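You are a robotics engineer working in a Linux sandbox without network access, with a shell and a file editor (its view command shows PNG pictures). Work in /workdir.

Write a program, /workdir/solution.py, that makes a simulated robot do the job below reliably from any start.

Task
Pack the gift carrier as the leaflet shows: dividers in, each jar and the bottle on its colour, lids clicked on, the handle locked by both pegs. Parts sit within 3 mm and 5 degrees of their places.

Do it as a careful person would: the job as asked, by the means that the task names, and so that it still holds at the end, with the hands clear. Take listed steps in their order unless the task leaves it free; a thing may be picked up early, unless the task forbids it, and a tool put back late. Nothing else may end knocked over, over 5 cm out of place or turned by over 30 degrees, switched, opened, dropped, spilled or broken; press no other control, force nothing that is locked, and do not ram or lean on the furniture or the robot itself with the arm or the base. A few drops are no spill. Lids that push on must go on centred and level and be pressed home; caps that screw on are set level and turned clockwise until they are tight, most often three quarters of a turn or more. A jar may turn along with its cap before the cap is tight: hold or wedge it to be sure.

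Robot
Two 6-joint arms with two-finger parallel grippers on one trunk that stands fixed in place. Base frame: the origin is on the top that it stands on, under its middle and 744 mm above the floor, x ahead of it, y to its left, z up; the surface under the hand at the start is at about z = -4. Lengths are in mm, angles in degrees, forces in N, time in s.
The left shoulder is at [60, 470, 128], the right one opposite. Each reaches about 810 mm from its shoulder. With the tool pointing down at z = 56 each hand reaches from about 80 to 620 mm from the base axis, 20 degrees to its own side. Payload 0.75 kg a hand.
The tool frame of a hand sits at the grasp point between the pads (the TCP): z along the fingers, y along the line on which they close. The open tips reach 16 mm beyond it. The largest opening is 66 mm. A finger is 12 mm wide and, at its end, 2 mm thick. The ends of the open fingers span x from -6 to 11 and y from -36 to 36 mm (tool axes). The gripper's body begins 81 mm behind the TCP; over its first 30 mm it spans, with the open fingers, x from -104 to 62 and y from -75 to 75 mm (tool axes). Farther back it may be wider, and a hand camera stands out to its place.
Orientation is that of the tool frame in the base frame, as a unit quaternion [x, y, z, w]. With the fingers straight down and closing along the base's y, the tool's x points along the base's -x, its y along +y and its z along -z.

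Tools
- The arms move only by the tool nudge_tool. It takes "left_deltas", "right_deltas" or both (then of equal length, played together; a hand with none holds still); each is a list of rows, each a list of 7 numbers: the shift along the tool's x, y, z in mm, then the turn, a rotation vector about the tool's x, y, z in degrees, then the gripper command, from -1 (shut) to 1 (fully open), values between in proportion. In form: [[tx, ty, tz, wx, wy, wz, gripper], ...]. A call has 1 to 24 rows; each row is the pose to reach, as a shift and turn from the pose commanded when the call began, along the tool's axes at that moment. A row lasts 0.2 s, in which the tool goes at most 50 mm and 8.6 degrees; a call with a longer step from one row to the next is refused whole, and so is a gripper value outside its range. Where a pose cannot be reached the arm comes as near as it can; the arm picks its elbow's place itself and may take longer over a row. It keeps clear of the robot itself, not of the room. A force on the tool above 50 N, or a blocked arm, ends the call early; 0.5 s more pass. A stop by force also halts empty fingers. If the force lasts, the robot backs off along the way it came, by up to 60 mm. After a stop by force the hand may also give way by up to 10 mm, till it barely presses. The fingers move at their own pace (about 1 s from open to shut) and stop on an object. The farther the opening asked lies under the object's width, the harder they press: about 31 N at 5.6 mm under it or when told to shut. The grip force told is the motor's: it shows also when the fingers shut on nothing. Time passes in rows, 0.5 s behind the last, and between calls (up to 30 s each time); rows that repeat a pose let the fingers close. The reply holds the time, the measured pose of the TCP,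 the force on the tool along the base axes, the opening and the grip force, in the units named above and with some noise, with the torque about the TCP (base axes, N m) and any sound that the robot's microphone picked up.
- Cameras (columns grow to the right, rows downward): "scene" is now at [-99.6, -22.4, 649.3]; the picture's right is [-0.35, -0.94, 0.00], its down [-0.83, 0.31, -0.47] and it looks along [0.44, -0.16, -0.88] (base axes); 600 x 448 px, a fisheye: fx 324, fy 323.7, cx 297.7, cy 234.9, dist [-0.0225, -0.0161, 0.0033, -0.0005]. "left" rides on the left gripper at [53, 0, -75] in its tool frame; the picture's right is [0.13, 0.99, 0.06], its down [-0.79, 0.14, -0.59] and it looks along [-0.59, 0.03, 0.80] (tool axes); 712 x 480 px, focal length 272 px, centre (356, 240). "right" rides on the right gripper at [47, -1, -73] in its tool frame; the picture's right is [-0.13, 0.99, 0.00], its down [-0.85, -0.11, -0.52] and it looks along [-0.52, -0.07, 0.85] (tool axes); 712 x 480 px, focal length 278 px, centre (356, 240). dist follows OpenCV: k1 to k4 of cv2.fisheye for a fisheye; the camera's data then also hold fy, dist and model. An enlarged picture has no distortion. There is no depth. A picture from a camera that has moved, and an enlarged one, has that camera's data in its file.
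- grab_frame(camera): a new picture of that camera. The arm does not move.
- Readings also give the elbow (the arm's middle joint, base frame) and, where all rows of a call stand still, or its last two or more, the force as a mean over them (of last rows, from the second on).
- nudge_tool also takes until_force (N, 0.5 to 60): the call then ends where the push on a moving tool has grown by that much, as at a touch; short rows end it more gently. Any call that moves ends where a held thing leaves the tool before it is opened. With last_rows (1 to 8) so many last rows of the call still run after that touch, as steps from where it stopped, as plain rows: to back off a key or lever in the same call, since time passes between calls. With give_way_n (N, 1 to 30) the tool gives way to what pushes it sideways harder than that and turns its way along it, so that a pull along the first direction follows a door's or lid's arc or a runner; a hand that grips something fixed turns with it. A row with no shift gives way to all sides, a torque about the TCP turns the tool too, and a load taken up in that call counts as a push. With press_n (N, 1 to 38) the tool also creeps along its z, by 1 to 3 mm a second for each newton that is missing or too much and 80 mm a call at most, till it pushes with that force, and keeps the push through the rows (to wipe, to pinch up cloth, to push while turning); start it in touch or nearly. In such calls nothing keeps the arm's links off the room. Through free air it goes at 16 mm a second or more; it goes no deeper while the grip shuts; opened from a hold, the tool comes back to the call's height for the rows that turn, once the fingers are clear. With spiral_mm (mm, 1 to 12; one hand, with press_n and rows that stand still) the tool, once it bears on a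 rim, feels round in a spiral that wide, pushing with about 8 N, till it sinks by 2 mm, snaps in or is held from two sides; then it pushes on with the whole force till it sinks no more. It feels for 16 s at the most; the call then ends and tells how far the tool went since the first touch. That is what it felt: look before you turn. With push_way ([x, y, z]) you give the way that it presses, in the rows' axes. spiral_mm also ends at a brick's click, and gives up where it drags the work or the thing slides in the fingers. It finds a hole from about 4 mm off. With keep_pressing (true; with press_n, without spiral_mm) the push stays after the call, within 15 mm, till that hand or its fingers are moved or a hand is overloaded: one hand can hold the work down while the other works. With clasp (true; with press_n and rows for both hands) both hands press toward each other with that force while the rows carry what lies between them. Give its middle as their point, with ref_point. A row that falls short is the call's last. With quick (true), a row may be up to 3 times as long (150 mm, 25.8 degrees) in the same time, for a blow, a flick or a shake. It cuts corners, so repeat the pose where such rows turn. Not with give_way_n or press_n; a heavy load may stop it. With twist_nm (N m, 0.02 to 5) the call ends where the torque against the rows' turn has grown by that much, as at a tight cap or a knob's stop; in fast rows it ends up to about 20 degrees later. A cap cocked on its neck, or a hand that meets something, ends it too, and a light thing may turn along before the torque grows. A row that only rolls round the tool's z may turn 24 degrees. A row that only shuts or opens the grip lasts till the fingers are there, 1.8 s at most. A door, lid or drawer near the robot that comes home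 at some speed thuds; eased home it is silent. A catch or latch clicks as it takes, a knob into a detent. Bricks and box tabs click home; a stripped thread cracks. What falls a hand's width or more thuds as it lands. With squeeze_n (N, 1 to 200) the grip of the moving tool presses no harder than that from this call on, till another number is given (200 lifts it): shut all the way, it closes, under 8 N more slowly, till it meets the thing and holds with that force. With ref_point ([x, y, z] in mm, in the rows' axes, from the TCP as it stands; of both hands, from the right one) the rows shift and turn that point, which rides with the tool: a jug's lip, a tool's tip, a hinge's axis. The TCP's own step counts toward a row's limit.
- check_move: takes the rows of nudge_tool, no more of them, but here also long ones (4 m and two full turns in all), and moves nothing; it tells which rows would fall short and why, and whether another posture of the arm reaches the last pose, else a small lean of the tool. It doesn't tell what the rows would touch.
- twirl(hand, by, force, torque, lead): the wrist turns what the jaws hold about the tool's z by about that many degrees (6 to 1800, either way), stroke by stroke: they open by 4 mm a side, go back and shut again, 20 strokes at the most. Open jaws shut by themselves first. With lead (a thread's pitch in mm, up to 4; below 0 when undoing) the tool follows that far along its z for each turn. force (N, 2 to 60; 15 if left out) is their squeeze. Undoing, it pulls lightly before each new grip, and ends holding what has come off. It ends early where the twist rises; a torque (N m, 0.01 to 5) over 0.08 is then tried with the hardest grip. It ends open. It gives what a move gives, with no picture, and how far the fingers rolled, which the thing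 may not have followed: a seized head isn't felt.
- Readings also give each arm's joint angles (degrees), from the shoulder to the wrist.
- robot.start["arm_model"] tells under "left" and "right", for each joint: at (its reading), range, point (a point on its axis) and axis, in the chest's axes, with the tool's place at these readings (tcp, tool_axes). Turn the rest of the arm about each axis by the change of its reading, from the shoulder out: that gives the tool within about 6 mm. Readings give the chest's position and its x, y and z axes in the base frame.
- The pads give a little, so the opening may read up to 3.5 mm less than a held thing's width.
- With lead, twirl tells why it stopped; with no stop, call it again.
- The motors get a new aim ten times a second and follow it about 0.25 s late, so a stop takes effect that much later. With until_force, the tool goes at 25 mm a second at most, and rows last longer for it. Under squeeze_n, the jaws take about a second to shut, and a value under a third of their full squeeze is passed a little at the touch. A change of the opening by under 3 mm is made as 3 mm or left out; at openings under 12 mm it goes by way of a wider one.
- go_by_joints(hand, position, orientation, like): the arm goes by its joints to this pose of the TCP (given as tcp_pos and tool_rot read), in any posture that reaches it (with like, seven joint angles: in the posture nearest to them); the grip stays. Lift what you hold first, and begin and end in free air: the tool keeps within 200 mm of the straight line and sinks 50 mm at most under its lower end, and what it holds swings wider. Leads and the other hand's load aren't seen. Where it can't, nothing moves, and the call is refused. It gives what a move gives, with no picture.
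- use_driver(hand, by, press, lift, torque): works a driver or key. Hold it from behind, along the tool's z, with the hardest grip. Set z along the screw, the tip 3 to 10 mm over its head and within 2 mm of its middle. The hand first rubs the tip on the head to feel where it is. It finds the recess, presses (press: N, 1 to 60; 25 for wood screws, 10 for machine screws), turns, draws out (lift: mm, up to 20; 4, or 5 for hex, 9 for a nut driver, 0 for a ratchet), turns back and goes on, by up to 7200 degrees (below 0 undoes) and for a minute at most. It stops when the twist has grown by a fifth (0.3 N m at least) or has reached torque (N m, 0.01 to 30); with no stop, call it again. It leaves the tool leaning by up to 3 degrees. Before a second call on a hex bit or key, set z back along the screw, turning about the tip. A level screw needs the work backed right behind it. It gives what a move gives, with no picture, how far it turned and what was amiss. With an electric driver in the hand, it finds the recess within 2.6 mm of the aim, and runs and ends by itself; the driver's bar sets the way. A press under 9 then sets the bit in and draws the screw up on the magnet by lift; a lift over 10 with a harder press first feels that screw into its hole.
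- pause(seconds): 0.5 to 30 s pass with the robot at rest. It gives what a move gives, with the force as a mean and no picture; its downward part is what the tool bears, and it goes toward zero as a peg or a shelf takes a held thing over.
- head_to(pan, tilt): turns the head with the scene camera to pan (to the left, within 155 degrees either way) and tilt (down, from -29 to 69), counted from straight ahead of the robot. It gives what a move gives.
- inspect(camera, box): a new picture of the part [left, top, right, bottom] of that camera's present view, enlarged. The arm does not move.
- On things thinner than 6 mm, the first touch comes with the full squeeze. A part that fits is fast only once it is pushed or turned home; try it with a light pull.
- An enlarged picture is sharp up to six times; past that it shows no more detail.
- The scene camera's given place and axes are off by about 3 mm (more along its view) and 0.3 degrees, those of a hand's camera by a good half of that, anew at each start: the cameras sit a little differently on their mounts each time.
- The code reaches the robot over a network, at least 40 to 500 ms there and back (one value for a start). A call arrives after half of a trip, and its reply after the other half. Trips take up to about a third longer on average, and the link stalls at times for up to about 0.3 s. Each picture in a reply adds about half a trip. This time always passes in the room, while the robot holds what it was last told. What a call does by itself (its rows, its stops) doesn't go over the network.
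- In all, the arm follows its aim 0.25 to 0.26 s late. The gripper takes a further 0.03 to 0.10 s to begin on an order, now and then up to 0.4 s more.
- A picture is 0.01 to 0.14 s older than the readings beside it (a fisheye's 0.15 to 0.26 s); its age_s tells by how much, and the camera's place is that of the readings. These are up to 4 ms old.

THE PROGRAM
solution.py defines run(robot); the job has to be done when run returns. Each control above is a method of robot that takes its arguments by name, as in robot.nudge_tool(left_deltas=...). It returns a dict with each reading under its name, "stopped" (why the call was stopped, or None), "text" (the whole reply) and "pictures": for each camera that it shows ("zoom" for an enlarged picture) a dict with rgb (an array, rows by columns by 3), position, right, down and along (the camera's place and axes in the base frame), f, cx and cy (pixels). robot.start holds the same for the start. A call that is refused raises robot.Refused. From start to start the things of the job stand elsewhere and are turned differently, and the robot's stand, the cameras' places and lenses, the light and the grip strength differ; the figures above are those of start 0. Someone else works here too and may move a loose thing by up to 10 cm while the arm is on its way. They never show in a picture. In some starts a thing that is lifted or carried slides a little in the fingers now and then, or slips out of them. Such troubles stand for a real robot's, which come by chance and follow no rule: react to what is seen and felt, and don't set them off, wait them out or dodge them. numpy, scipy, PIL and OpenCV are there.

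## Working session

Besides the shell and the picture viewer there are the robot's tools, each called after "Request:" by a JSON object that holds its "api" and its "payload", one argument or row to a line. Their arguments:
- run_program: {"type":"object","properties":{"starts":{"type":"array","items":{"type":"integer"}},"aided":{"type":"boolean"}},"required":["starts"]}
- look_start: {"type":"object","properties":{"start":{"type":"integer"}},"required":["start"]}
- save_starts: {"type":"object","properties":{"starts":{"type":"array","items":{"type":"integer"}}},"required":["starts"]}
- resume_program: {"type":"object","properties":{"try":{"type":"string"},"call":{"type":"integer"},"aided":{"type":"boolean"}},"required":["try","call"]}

Start 0 reads:
t: 0.0
left_tcp_pos: [345.9, 68.5, 245.0]
left_tool_rot: [0.004, 1.0, 0.008, -0.005]
left_force: [-0.5, 1.5, 0.1]
left_moment: [-0.03, 0.01, -0.02]
left_finger_gap: 65.9
left_grip_force: 0.1
left_joint angles: [54.5, 32.8, 0.0, 38.4, 0.0, 109.9, 54.1]
left_elbow: [183.0, 296.9, 348.0]
right_tcp_pos: [316.1, -156.8, 271.7]
right_tool_rot: [-0.002, 1.0, -0.006, -0.004]
right_force: [-0.7, -0.2, 0.0]
right_moment: [-0.04, -0.01, 0.0]
right_finger_gap: 65.9
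right_grip_force: 0.1
right_joint angles: [50.7, 10.6, 0.0, 68.0, 0.0, 102.3, 50.5]
right_elbow: [132.2, -381.8, 412.0]
chest position: [-0.1, -0.1, 128.0]
chest axes: [[1.0, -0.0002, 0.0], [0.0002, 1.0, 0.0], [0.0, 0.0, 1.0]]
head pan, tilt: [-20.3, 61.9]
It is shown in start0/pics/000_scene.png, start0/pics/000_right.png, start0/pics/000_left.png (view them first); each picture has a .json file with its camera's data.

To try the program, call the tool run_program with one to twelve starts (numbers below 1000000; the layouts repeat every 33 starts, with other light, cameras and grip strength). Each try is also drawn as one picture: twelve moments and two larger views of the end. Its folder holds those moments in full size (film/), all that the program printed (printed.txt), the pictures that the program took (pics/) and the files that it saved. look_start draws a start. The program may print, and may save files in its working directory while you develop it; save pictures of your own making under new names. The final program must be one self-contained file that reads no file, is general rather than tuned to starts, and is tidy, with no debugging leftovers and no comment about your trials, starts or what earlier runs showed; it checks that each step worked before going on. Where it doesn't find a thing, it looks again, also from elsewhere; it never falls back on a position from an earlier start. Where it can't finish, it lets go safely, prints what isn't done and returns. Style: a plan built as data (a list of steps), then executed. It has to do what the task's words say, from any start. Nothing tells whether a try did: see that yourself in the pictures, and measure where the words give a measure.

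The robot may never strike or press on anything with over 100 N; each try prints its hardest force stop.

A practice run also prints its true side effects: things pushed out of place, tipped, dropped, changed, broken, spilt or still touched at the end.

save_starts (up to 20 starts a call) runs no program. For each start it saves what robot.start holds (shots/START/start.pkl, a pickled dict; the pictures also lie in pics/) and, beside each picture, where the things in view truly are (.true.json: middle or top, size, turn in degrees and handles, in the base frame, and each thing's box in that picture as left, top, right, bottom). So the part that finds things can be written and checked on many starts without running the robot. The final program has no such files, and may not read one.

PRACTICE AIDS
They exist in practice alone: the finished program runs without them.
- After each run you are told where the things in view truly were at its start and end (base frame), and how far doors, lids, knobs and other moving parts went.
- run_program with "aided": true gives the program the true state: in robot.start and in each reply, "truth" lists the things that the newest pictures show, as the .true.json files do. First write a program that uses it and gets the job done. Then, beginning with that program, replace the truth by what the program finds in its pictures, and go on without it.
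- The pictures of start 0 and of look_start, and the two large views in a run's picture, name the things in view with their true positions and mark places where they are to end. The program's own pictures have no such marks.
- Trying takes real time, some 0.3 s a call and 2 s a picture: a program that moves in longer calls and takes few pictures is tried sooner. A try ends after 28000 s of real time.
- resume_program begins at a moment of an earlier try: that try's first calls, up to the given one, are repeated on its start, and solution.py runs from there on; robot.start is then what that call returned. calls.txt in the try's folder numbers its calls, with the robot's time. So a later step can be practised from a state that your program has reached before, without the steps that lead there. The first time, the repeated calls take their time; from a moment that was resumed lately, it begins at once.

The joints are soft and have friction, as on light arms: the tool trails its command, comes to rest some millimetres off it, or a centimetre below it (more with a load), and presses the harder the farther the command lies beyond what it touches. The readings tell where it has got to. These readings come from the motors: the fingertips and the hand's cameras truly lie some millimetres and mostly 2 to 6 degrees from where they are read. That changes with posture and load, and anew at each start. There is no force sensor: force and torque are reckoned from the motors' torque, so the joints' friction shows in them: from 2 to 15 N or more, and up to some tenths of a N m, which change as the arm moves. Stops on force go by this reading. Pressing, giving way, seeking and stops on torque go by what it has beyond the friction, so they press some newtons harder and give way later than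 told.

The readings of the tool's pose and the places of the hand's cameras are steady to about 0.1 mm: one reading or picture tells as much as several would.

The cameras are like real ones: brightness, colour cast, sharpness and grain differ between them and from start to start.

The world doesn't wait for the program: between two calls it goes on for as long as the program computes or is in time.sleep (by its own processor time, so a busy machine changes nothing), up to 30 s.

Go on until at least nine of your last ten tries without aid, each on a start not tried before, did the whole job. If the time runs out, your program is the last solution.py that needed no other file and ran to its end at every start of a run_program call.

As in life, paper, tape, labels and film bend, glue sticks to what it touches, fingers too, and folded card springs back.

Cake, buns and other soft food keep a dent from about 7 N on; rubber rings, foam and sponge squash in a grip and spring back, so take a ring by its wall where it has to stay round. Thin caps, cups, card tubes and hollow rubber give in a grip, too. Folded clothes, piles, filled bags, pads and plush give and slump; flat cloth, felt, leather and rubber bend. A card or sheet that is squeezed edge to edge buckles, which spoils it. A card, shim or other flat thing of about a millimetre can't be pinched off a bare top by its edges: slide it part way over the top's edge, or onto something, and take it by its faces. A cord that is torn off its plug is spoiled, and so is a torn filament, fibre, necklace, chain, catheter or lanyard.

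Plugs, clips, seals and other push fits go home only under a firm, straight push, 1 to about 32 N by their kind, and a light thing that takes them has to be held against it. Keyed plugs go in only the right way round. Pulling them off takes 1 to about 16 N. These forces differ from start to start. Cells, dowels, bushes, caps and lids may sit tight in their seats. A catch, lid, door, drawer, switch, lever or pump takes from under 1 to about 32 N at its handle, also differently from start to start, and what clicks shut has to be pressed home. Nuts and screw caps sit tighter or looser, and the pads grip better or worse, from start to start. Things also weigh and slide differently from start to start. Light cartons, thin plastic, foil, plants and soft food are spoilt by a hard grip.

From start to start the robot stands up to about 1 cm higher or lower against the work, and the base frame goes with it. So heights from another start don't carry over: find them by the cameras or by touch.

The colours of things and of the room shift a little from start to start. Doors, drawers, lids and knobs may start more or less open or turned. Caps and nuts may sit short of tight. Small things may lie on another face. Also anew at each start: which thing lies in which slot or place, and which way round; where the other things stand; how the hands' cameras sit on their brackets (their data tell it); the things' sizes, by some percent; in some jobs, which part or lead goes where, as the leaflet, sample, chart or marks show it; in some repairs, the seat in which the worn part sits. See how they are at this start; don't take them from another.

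```bash
cd /workdir; ls -laR . | head -50; cat start0/pics/*.json; nproc; free -g; python3 -V; pip list 2>/dev/null
```

```text
.:
total 16
drwxr-xr-x  4 agent agent 4096 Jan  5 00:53 .
drwxr-xr-x 22 root  root  4096 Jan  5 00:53 ..
drwxr-xr-x  2 agent agent 4096 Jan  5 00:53 pics
drwxr-xr-x  3 agent agent 4096 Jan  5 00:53 start0

./pics:
total 8
drwxr-xr-x 2 agent agent 4096 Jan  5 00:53 .
drwxr-xr-x 4 agent agent 4096 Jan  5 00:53 ..

./start0:
total 12
drwxr-xr-x 3 agent agent 4096 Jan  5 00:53 .
drwxr-xr-x 4 agent agent 4096 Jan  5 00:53 ..
drwxr-xr-x 2 agent agent 4096 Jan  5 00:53 pics

./start0/pics:
total 1476
drwxr-xr-x 2 agent agent   4096 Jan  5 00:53 .
drwxr-xr-x 3 agent agent   4096 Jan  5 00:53 ..
-rw-r--r-- 1 agent agent    194 Jan  1  1970 000_left.json
-rw-r--r-- 1 agent agent 552855 Jan  1  1970 000_left.png
-rw-r--r-- 1 agent agent    198 Jan  1  1970 000_right.json
-rw-r--r-- 1 agent agent 529418 Jan  1  1970 000_right.png
-rw-r--r-- 1 agent agent    274 Jan  1  1970 000_scene.json
-rw-r--r-- 1 agent agent 402004 Jan  1  1970 000_scene.png
{"position": [294.4, 66.6, 320.5], "right": [-0.1228, 0.9913, -0.0462], "down": [0.8014, 0.1266, 0.5845], "along": [0.5853, 0.0348, -0.8101], "f": 272.4, "cx": 356.0, "cy": 240.0, "age_s": 0.04}{"position": [270.1, -157.5, 345.1], "right": [0.1307, 0.9912, -0.0175], "down": [0.8498, -0.1029, 0.5169], "along": [0.5106, -0.0824, -0.8558], "f": 277.6, "cx": 356.0, "cy": 240.0, "age_s": 0.043}{"position": [-99.6, -22.4, 649.3], "right": [-0.3474, -0.9377, 0.0], "down": [-0.8273, 0.3065, -0.4707], "along": [0.4414, -0.1635, -0.8823], "f": 324.0, "cx": 297.7, "cy": 234.9, "fy": 323.7, "dist": [-0.0225, -0.0161, 0.0033, -0.0005], "model": "fisheye", "age_s": 0.216}2
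               total        used        free      shared  buff/cache   available
Mem:               3           0           3           0           0           3
Swap:              0           0           0
Python 3.13.15
```

View /workdir/start0/pics/000_scene.png

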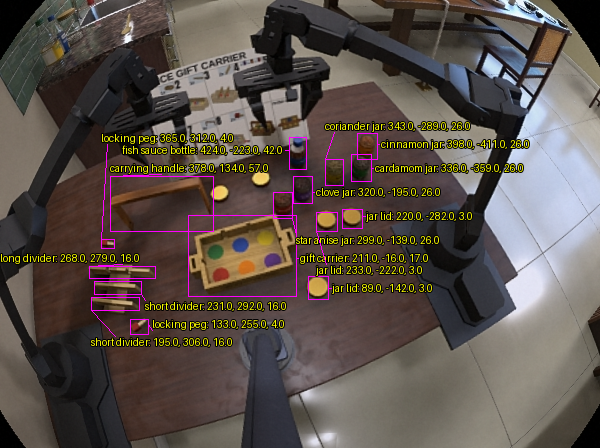

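View /workdir/start0/pics/000_right.png

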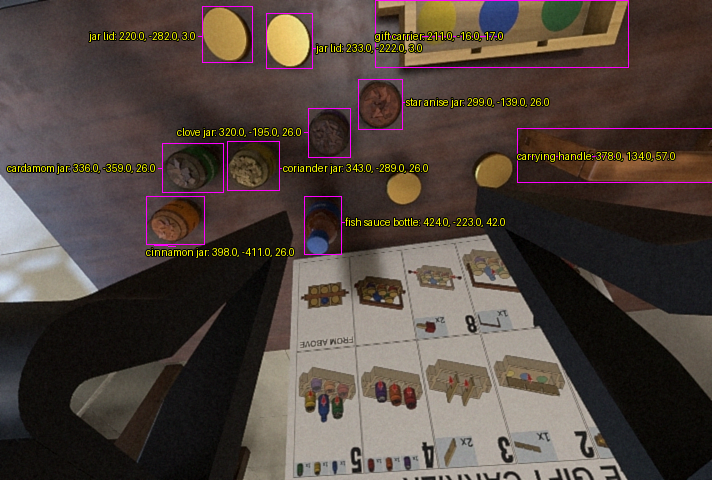

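View /workdir/start0/pics/000_left.png

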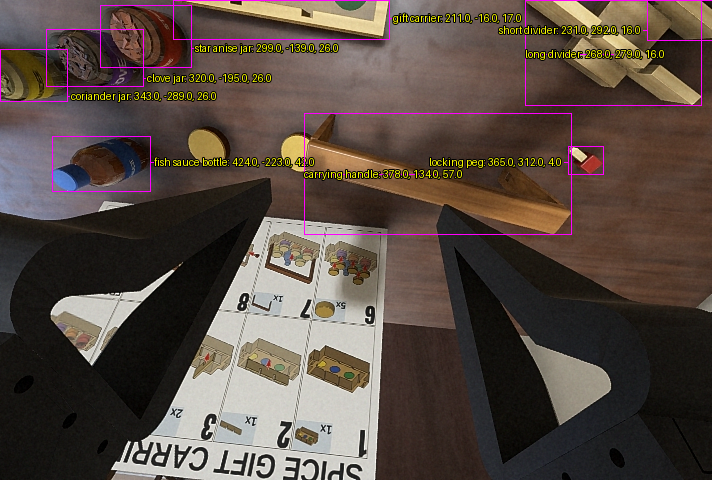

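Request:
{"api": "save_starts", "payload": {
  "starts": [0,1,2,3,4,5,6,7,8,9,10,11,12,13,14,15,16,17,18,19]
}}

```text
shots/0: start.pkl, pics/000_scene.true.json, pics/000_right.true.json, pics/000_left.true.json
shots/1: start.pkl, pics/000_scene.true.json, pics/000_right.true.json, pics/000_left.true.json
shots/2: start.pkl, pics/000_scene.true.json, pics/000_right.true.json, pics/000_left.true.json
shots/3: start.pkl, pics/000_scene.true.json, pics/000_right.true.json, pics/000_left.true.json
shots/4: start.pkl, pics/000_scene.true.json, pics/000_right.true.json, pics/000_left.true.json
shots/5: start.pkl, pics/000_scene.true.json, pics/000_right.true.json, pics/000_left.true.json
shots/6: start.pkl, pics/000_scene.true.json, pics/000_right.true.json, pics/000_left.true.json
shots/7: start.pkl, pics/000_scene.true.json, pics/000_right.true.json, pics/000_left.true.json
shots/8: start.pkl, pics/000_scene.true.json, pics/000_right.true.json, pics/000_left.true.json
shots/9: start.pkl, pics/000_scene.true.json, pics/000_right.true.json, pics/000_left.true.json
shots/10: start.pkl, pics/000_scene.true.json, pics/000_right.true.json, pics/000_left.true.json
shots/11: start.pkl, pics/000_scene.true.json, pics/000_right.true.json, pics/000_left.true.json
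shots/12: start.pkl, pics/000_scene.true.json, pics/000_right.true.json, pics/000_left.true.json
shots/13: start.pkl, pics/000_scene.true.json, pics/000_right.true.json, pics/000_left.true.json
shots/14: start.pkl, pics/000_scene.true.json, pics/000_right.true.json, pics/000_left.true.json
shots/15: start.pkl, pics/000_scene.true.json, pics/000_right.true.json, pics/000_left.true.json
shots/16: start.pkl, pics/000_scene.true.json, pics/000_right.true.json, pics/000_left.true.json
shots/17: start.pkl, pics/000_scene.true.json, pics/000_right.true.json, pics/000_left.true.json
shots/18: start.pkl, pics/000_scene.true.json, pics/000_right.true.json, pics/000_left.true.json
shots/19: start.pkl, pics/000_scene.true.json, pics/000_right.true.json, pics/000_left.true.json
```

```bash
cd /workdir; ls -la shots/0 shots/0/pics; cat shots/0/pics/000_scene.true.json; echo; cat shots/0/pics/000_left.true.json; echo; python3 -c "
import pickle
d=pickle.load(open('shots/0/start.pkl','rb'))
for k,v in d.items():
    if k=='pictures':
        for c,p in v.items(): print(c,{a:(b if a!='rgb' else b.shape) for a,b in p.items()})
    else: print(k,v)
import cv2,scipy,numpy,PIL
print(cv2.__version__,scipy.__version__,numpy.__version__,PIL.__version__)
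"; python3 -c "import matplotlib" ; python3 -c "import torch"; python3 -c "import numba"; python3 -c "import sklearn"; which gcc cc g++ clang; lscpu | head -40; df -h .
```

```text
shots/0:
total 2808
drwxr-xr-x  3 agent agent    4096 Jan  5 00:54 .
drwxr-xr-x 22 agent agent    4096 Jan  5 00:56 ..
drwxr-xr-x  2 agent agent    4096 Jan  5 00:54 pics
-rw-r--r--  1 agent agent 2861760 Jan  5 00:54 start.pkl

shots/0/pics:
total 1512
drwxr-xr-x 2 agent agent   4096 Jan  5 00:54 .
drwxr-xr-x 3 agent agent   4096 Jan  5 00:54 ..
-rw-r--r-- 1 agent agent    194 Jan  1  1970 000_left.json
-rw-r--r-- 1 agent agent 568285 Jan  1  1970 000_left.png
-rw-r--r-- 1 agent agent   2488 Jan  1  1970 000_left.true.json
-rw-r--r-- 1 agent agent    198 Jan  1  1970 000_right.json
-rw-r--r-- 1 agent agent 549694 Jan  1  1970 000_right.png
-rw-r--r-- 1 agent agent   2527 Jan  1  1970 000_right.true.json
-rw-r--r-- 1 agent agent    274 Jan  1  1970 000_scene.json
-rw-r--r-- 1 agent agent 389211 Jan  1  1970 000_scene.png
-rw-r--r-- 1 agent agent   2707 Jan  1  1970 000_scene.true.json
{"time_s": 0.0, "things": [{"name": "gift carrier", "centre": [211.0, -16.0, 17.0], "size": [233.0, 127.0, 43.0], "yaw": -93.0, "tilt": 0, "foot_top_z": [-4.0, 39.0], "box": [188, 215, 296, 296]}, {"name": "long divider", "centre": [268.0, 279.0, 16.0], "size": [177.0, 8.0, 33.0], "yaw": 70.0, "tilt": 0, "foot_top_z": [0.0, 33.0], "box": [89, 266, 155, 278]}, {"name": "short divider", "centre": [231.0, 292.0, 16.0], "size": [118.0, 8.0, 33.0], "yaw": 71.0, "tilt": 0, "foot_top_z": [0.0, 33.0], "box": [94, 281, 141, 294]}, {"name": "short divider", "centre": [195.0, 306.0, 16.0], "size": [118.0, 8.0, 33.0], "yaw": -111.0, "tilt": 0, "foot_top_z": [0.0, 33.0], "box": [91, 297, 139, 310]}, {"name": "star anise jar",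 "centre": [299.0, -139.0, 26.0], "size": [43.0, 43.0, 61.0], "yaw": -97.0, "tilt": 0, "foot_top_z": [-4.0, 57.0], "box": [273, 192, 292, 218]}, {"name": "cinnamon jar", "centre": [398.0, -411.0, 26.0], "size": [43.0, 43.0, 61.0], "yaw": -76.0, "tilt": 0, "foot_top_z": [-4.0, 57.0], "box": [357, 133, 377, 159]}, {"name": "clove jar", "centre": [320.0, -195.0, 26.0], "size": [43.0, 43.0, 61.0], "yaw": -51.0, "tilt": 0, "foot_top_z": [-4.0, 57.0], "box": [293, 176, 312, 203]}, {"name": "cardamom jar", "centre": [336.0, -359.0, 26.0], "size": [43.0, 43.0, 61.0], "yaw": -23.0, "tilt": 0, "foot_top_z": [-4.0, 57.0], "box": [351, 154, 371, 181]}, {"name": "coriander jar", "centre": [343.0, -289.0, 26.0], "size": [43.0, 43.0, 61.0], "yaw": -42.0, "tilt": 0, "foot_top_z": [-4.0, 57.0], "box": [325, 159, 343, 185]}, {"name": "fish sauce bottle", "centre": [424.0, -223.0, 42.0], "size": [43.0, 43.0, 92.0], "yaw": -48.0, "tilt": 0, "foot_top_z": [-4.0, 88.0], "box": [289, 137, 306, 169]}, {"name": "carrying handle", "centre": [378.0, 134.0, 57.0], "size": [219.0, 23.0, 123.0], "yaw": -98.0, "tilt": 0, "foot_top_z": [-4.0, 119.0], "box": [110, 176, 213, 231]}, {"name": "locking peg", "centre": [133.0, 255.0, 4.0], "size": [38.0, 16.0, 16.0], "yaw": 108.0, "tilt": 0, "foot_top_z": [-4.0, 11.0], "box": [130, 319, 148, 334]}, {"name": "locking peg", "centre": [365.0, 312.0, 4.0], "size": [38.0, 16.0, 16.0], "yaw": 64.0, "tilt": 0, "foot_top_z": [-4.0, 11.0], "box": [101, 239, 114, 248]}, {"name": "jar lid", "centre": [89.0, -142.0, 3.0], "size": [44.0, 44.0, 15.0], "yaw": -64.0, "tilt": 0, "foot_top_z": [-4.0, 11.0], "box": [308, 276, 328, 299]}, {"name": "jar lid", "centre": [233.0, -222.0, 3.0], "size": [44.0, 44.0, 15.0], "yaw": 32.0, "tilt": 0, "foot_top_z": [-4.0, 11.0], "box": [316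, 212, 337, 231]}, {"name": "jar lid", "centre": [220.0, -282.0, 3.0], "size": [44.0, 44.0, 15.0], "yaw": 111.0, "tilt": 0, "foot_top_z": [-4.0, 11.0], "box": [342, 209, 362, 228]}]}
{"time_s": 0.0, "things": [{"name": "gift carrier", "centre": [211.0, -16.0, 17.0], "size": [233.0, 127.0, 43.0], "yaw": -93.0, "tilt": 0, "foot_top_z": [-4.0, 39.0], "box": [173, 0, 389, 39]}, {"name": "long divider", "centre": [268.0, 279.0, 16.0], "size": [177.0, 8.0, 33.0], "yaw": 70.0, "tilt": 0, "foot_top_z": [0.0, 33.0], "box": [525, 0, 701, 105]}, {"name": "short divider", "centre": [231.0, 292.0, 16.0], "size": [118.0, 8.0, 33.0], "yaw": 71.0, "tilt": 0, "foot_top_z": [0.0, 33.0], "box": [647, 0, 712, 40]}, {"name": "short divider", "centre": [195.0, 306.0, 16.0], "size": [118.0, 8.0, 33.0], "yaw": -111.0, "tilt": 0, "foot_top_z": [0.0, 33.0]}, {"name": "star anise jar", "centre": [299.0, -139.0, 26.0], "size": [43.0, 43.0, 61.0], "yaw": -97.0, "tilt": 0, "foot_top_z": [-4.0, 57.0], "box": [100, 5, 191, 67]}, {"name": "cinnamon jar", "centre": [398.0, -411.0, 26.0], "size": [43.0, 43.0, 61.0], "yaw": -76.0, "tilt": 0, "foot_top_z": [-4.0, 57.0]}, {"name": "clove jar", "centre": [320.0, -195.0, 26.0], "size": [43.0, 43.0, 61.0], "yaw": -51.0, "tilt": 0, "foot_top_z": [-4.0, 57.0], "box": [46, 29, 143, 86]}, {"name": "cardamom jar", "centre": [336.0, -359.0, 26.0], "size": [43.0, 43.0, 61.0], "yaw": -23.0, "tilt": 0, "foot_top_z": [-4.0, 57.0]}, {"name": "coriander jar", "centre": [343.0, -289.0, 26.0], "size": [43.0, 43.0, 61.0], "yaw": -42.0, "tilt": 0, "foot_top_z": [-4.0, 57.0], "box": [0, 49, 67, 101]}, {"name": "fish sauce bottle", "centre": [424.0, -223.0, 42.0], "size": [43.0, 43.0, 92.0], "yaw": -48.0, "tilt": 0, "foot_top_z": [-4.0, 88.0], "box": [52, 136, 150, 191]}, {"name":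 "carrying handle", "centre": [378.0, 134.0, 57.0], "size": [219.0, 23.0, 123.0], "yaw": -98.0, "tilt": 0, "foot_top_z": [-4.0, 119.0], "box": [304, 113, 571, 234]}, {"name": "locking peg", "centre": [133.0, 255.0, 4.0], "size": [38.0, 16.0, 16.0], "yaw": 108.0, "tilt": 0, "foot_top_z": [-4.0, 11.0]}, {"name": "locking peg", "centre": [365.0, 312.0, 4.0], "size": [38.0, 16.0, 16.0], "yaw": 64.0, "tilt": 0, "foot_top_z": [-4.0, 11.0], "box": [568, 146, 603, 174]}, {"name": "jar lid", "centre": [89.0, -142.0, 3.0], "size": [44.0, 44.0, 15.0], "yaw": -64.0, "tilt": 0, "foot_top_z": [-4.0, 11.0]}, {"name": "jar lid", "centre": [233.0, -222.0, 3.0], "size": [44.0, 44.0, 15.0], "yaw": 32.0, "tilt": 0, "foot_top_z": [-4.0, 11.0]}, {"name": "jar lid", "centre": [220.0, -282.0, 3.0], "size": [44.0, 44.0, 15.0], "yaw": 111.0, "tilt": 0, "foot_top_z": [-4.0, 11.0]}]}
stopped None
text t: 0.0
left_tcp_pos: [345.9, 68.5, 245.0]
left_tool_rot: [0.004, 1.0, 0.008, -0.005]
left_force: [-0.5, 1.5, 0.1]
left_moment: [-0.03, 0.01, -0.02]
left_finger_gap: 65.9
left_grip_force: 0.1
left_joint angles: [54.5, 32.8, 0.0, 38.4, 0.0, 109.9, 54.1]
left_elbow: [183.0, 296.9, 348.0]
right_tcp_pos: [316.1, -156.8, 271.7]
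right_tool_rot: [-0.002, 1.0, -0.006, -0.004]
right_force: [-0.7, -0.2, 0.0]
right_moment: [-0.04, -0.01, 0.0]
right_finger_gap: 65.9
right_grip_force: 0.1
right_joint angles: [50.7, 10.6, 0.0, 68.0, 0.0, 102.3, 50.5]
right_elbow: [132.2, -381.8, 412.0]
chest position: [-0.1, -0.1, 128.0]
chest axes: [[1.0, -0.0002, 0.0], [0.0002, 1.0, 0.0], [0.0, 0.0, 1.0]]
head pan, tilt: [-20.3, 61.9]
t 0.0
left_tcp_pos [345.9, 68.5, 245.0]
left_tool_rot [0.004, 1.0, 0.008, -0.005]
left_force [-0.5, 1.5, 0.1]
left_moment [-0.03, 0.01, -0.02]
left_finger_gap 65.9
left_grip_force 0.1
left_joint angles [54.5, 32.8, 0.0, 38.4, 0.0, 109.9, 54.1]
left_elbow [183.0, 296.9, 348.0]
right_tcp_pos [316.1, -156.8, 271.7]
right_tool_rot [-0.002, 1.0, -0.006, -0.004]
right_force [-0.7, -0.2, 0.0]
right_moment [-0.04, -0.01, 0.0]
right_finger_gap 65.9
right_grip_force 0.1
right_joint angles [50.7, 10.6, 0.0, 68.0, 0.0, 102.3, 50.5]
right_elbow [132.2, -381.8, 412.0]
chest position [-0.1, -0.1, 128.0]
chest axes [[1.0, -0.0002, 0.0], [0.0002, 1.0, 0.0], [0.0, 0.0, 1.0]]
head pan, tilt [-20.3, 61.9]
scene {'position': array([-99.6, -22.4, 649.3]), 'right': array([-0.3474, -0.9377,  0.    ]), 'down': array([-0.8273,  0.3065, -0.4707]), 'along': array([ 0.4414, -0.1635, -0.8823]), 'f': 324.0, 'cx': 297.7, 'cy': 234.9, 'fy': 323.7, 'dist': array([-0.0225, -0.0161,  0.0033, -0.0005]), 'model': 'fisheye', 'age_s': 0.216, 'rgb': (448, 600, 3)}
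right {'position': array([ 270.1, -157.5,  345.1]), 'right': array([ 0.1307,  0.9912, -0.0175]), 'down': array([ 0.8498, -0.1029,  0.5169]), 'along': array([ 0.5106, -0.0824, -0.8558]), 'f': 277.6, 'cx': 356.0, 'cy': 240.0, 'age_s': 0.043, 'rgb': (480, 712, 3)}
left {'position': array([294.4,  66.6, 320.5]), 'right': array([-0.1228,  0.9913, -0.0462]), 'down': array([0.8014, 0.1266, 0.5845]), 'along': array([ 0.5853,  0.0348, -0.8101]), 'f': 272.4, 'cx': 356.0, 'cy': 240.0, 'age_s': 0.04, 'rgb': (480, 712, 3)}
arm_model {'left': {'at': [54.54, 32.79, 0.0, 38.45, 0.0, 109.88, 54.14], 'range': [[-175.0, 175.0], [-104.0, 70.0], [0.0, 0.0], [2.0, 178.0], [-175.0, 175.0], [-105.0, 126.0], [-175.0, 175.0]], 'point': [[60.0, 470.0, -48.0], [60.0, 470.0, 0.0], [60.0, 470.0, 0.0], [183.3, 296.9, 220.0], [293.1, 142.6, 284.3], [348.0, 65.5, 316.5], [346.9, 67.2, 211.8]], 'axis': [[0.0, 0.0, -1.0], [0.8146, 0.5801, 0.0], [0.0, 0.0, 0.0], [0.8146, 0.5801, 0.0], [-0.5492, 0.7713, -0.3217], [0.8146, 0.5801, -0.0001], [0.0113, -0.0157, 0.9998]], 'slides': [False, False, False, False, False, False, False], 'tcp': [345.9, 68.7, 116.8], 'tool_axes': [[-0.9999, 0.0061, 0.0106], [0.0063, 0.9999, 0.0157], [-0.0105, 0.0157, -0.9998]]}, 'right': {'at': [50.74, 10.58, 0.0, 68.03, 0.02, 102.26, 50.47], 'range': [[-175.0, 175.0], [-104.0, 70.0], [0.0, 0.0], [2.0, 178.0], [-175.0, 175.0], [-105.0, 126.0], [-175.0, 175.0]], 'point': [[60.0, -470.0, -48.0], [60.0, -470.0, 0.0], [60.0, -470.0, 0.0], [131.9, -382.0, 284.0], [256.0, -230.2, 323.5], [318.0, -154.3, 343.2], [317.0, -155.5, 238.5]], 'axis': [[0.0, 0.0, 1.0], [-0.7743, 0.6328, 0.0], [0.0, 0.0, 0.0], [-0.7743, 0.6328, 0.0], [0.6203, 0.7591, 0.1975], [-0.7744, 0.6327, 0.0003], [-0.0099, -0.0117, -0.9999]], 'slides': [False, False, False, False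, False, False, False], 'tcp': [316.1, -156.6, 143.5], 'tool_axes': [[-1.0, -0.004, 0.0092], [-0.0041, 0.9999, -0.0116], [-0.0091, -0.0117, -0.9999]]}}
4.12.0 1.16.1 2.3.5 12.3.0
Filesystem      Size  Used Avail Use% Mounted on
/dev/vda        252G  1.4G   80G   2% /Traceback (most recent call last):
  File "<string>", line 1, in <module>
    import matplotlib
ModuleNotFoundError: No module named 'matplotlib'
Traceback (most recent call last):
  File "<string>", line 1, in <module>
    import torch
ModuleNotFoundError: No module named 'torch'
Traceback (most recent call last):
  File "<string>", line 1, in <module>
    import numba
ModuleNotFoundError: No module named 'numba'
Traceback (most recent call last):
  File "<string>", line 1, in <module>
    import sklearn
ModuleNotFoundError: No module named 'sklearn'
which: no gcc in (/usr/local/sbin:/usr/local/bin:/usr/sbin:/usr/bin:/sbin:/bin)
which: no cc in (/usr/local/sbin:/usr/local/bin:/usr/sbin:/usr/bin:/sbin:/bin)
which: no g++ in (/usr/local/sbin:/usr/local/bin:/usr/sbin:/usr/bin:/sbin:/bin)
which: no clang in (/usr/local/sbin:/usr/local/bin:/usr/sbin:/usr/bin:/sbin:/bin)
bash: lscpu: command not found
```

```bash
cd /workdir; mkdir -p tmp; cat > mont.py <<'E'
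import sys,cv2,numpy as np
def mont(files,out,cols=3,scale=1.0,label=True):
    ims=[]
    for f in files:
        im=cv2.imread(f) if isinstance(f,str) else f
        if scale!=1: im=cv2.resize(im,None,fx=scale,fy=scale,interpolation=cv2.INTER_AREA if scale<1 else cv2.INTER_CUBIC)
        if label and isinstance(f,str): cv2.putText(im,f[-40:],(3,12),0,0.4,(0,255,255),1)
        ims.append(im)
    h=max(i.shape[0] for i in ims);w=max(i.shape[1] for i in ims)
    rows=(len(ims)+cols-1)//cols
    M=np.zeros((rows*h,cols*w,3),np.uint8)
    for k,i in enumerate(ims):
        M[(k//cols)*h:(k//cols)*h+i.shape[0],(k%cols)*w:(k%cols)*w+i.shape[1]]=i
    cv2.imwrite(out,M)
if __name__=='__main__':
    mont(sys.argv[4:],sys.argv[1],int(sys.argv[2]),float(sys.argv[3]))
E
python3 mont.py tmp/m.png 3 1 shots/{1,2,3,4,5,6,7,8,9}/pics/000_scene.png
```

```text
(no output)
```

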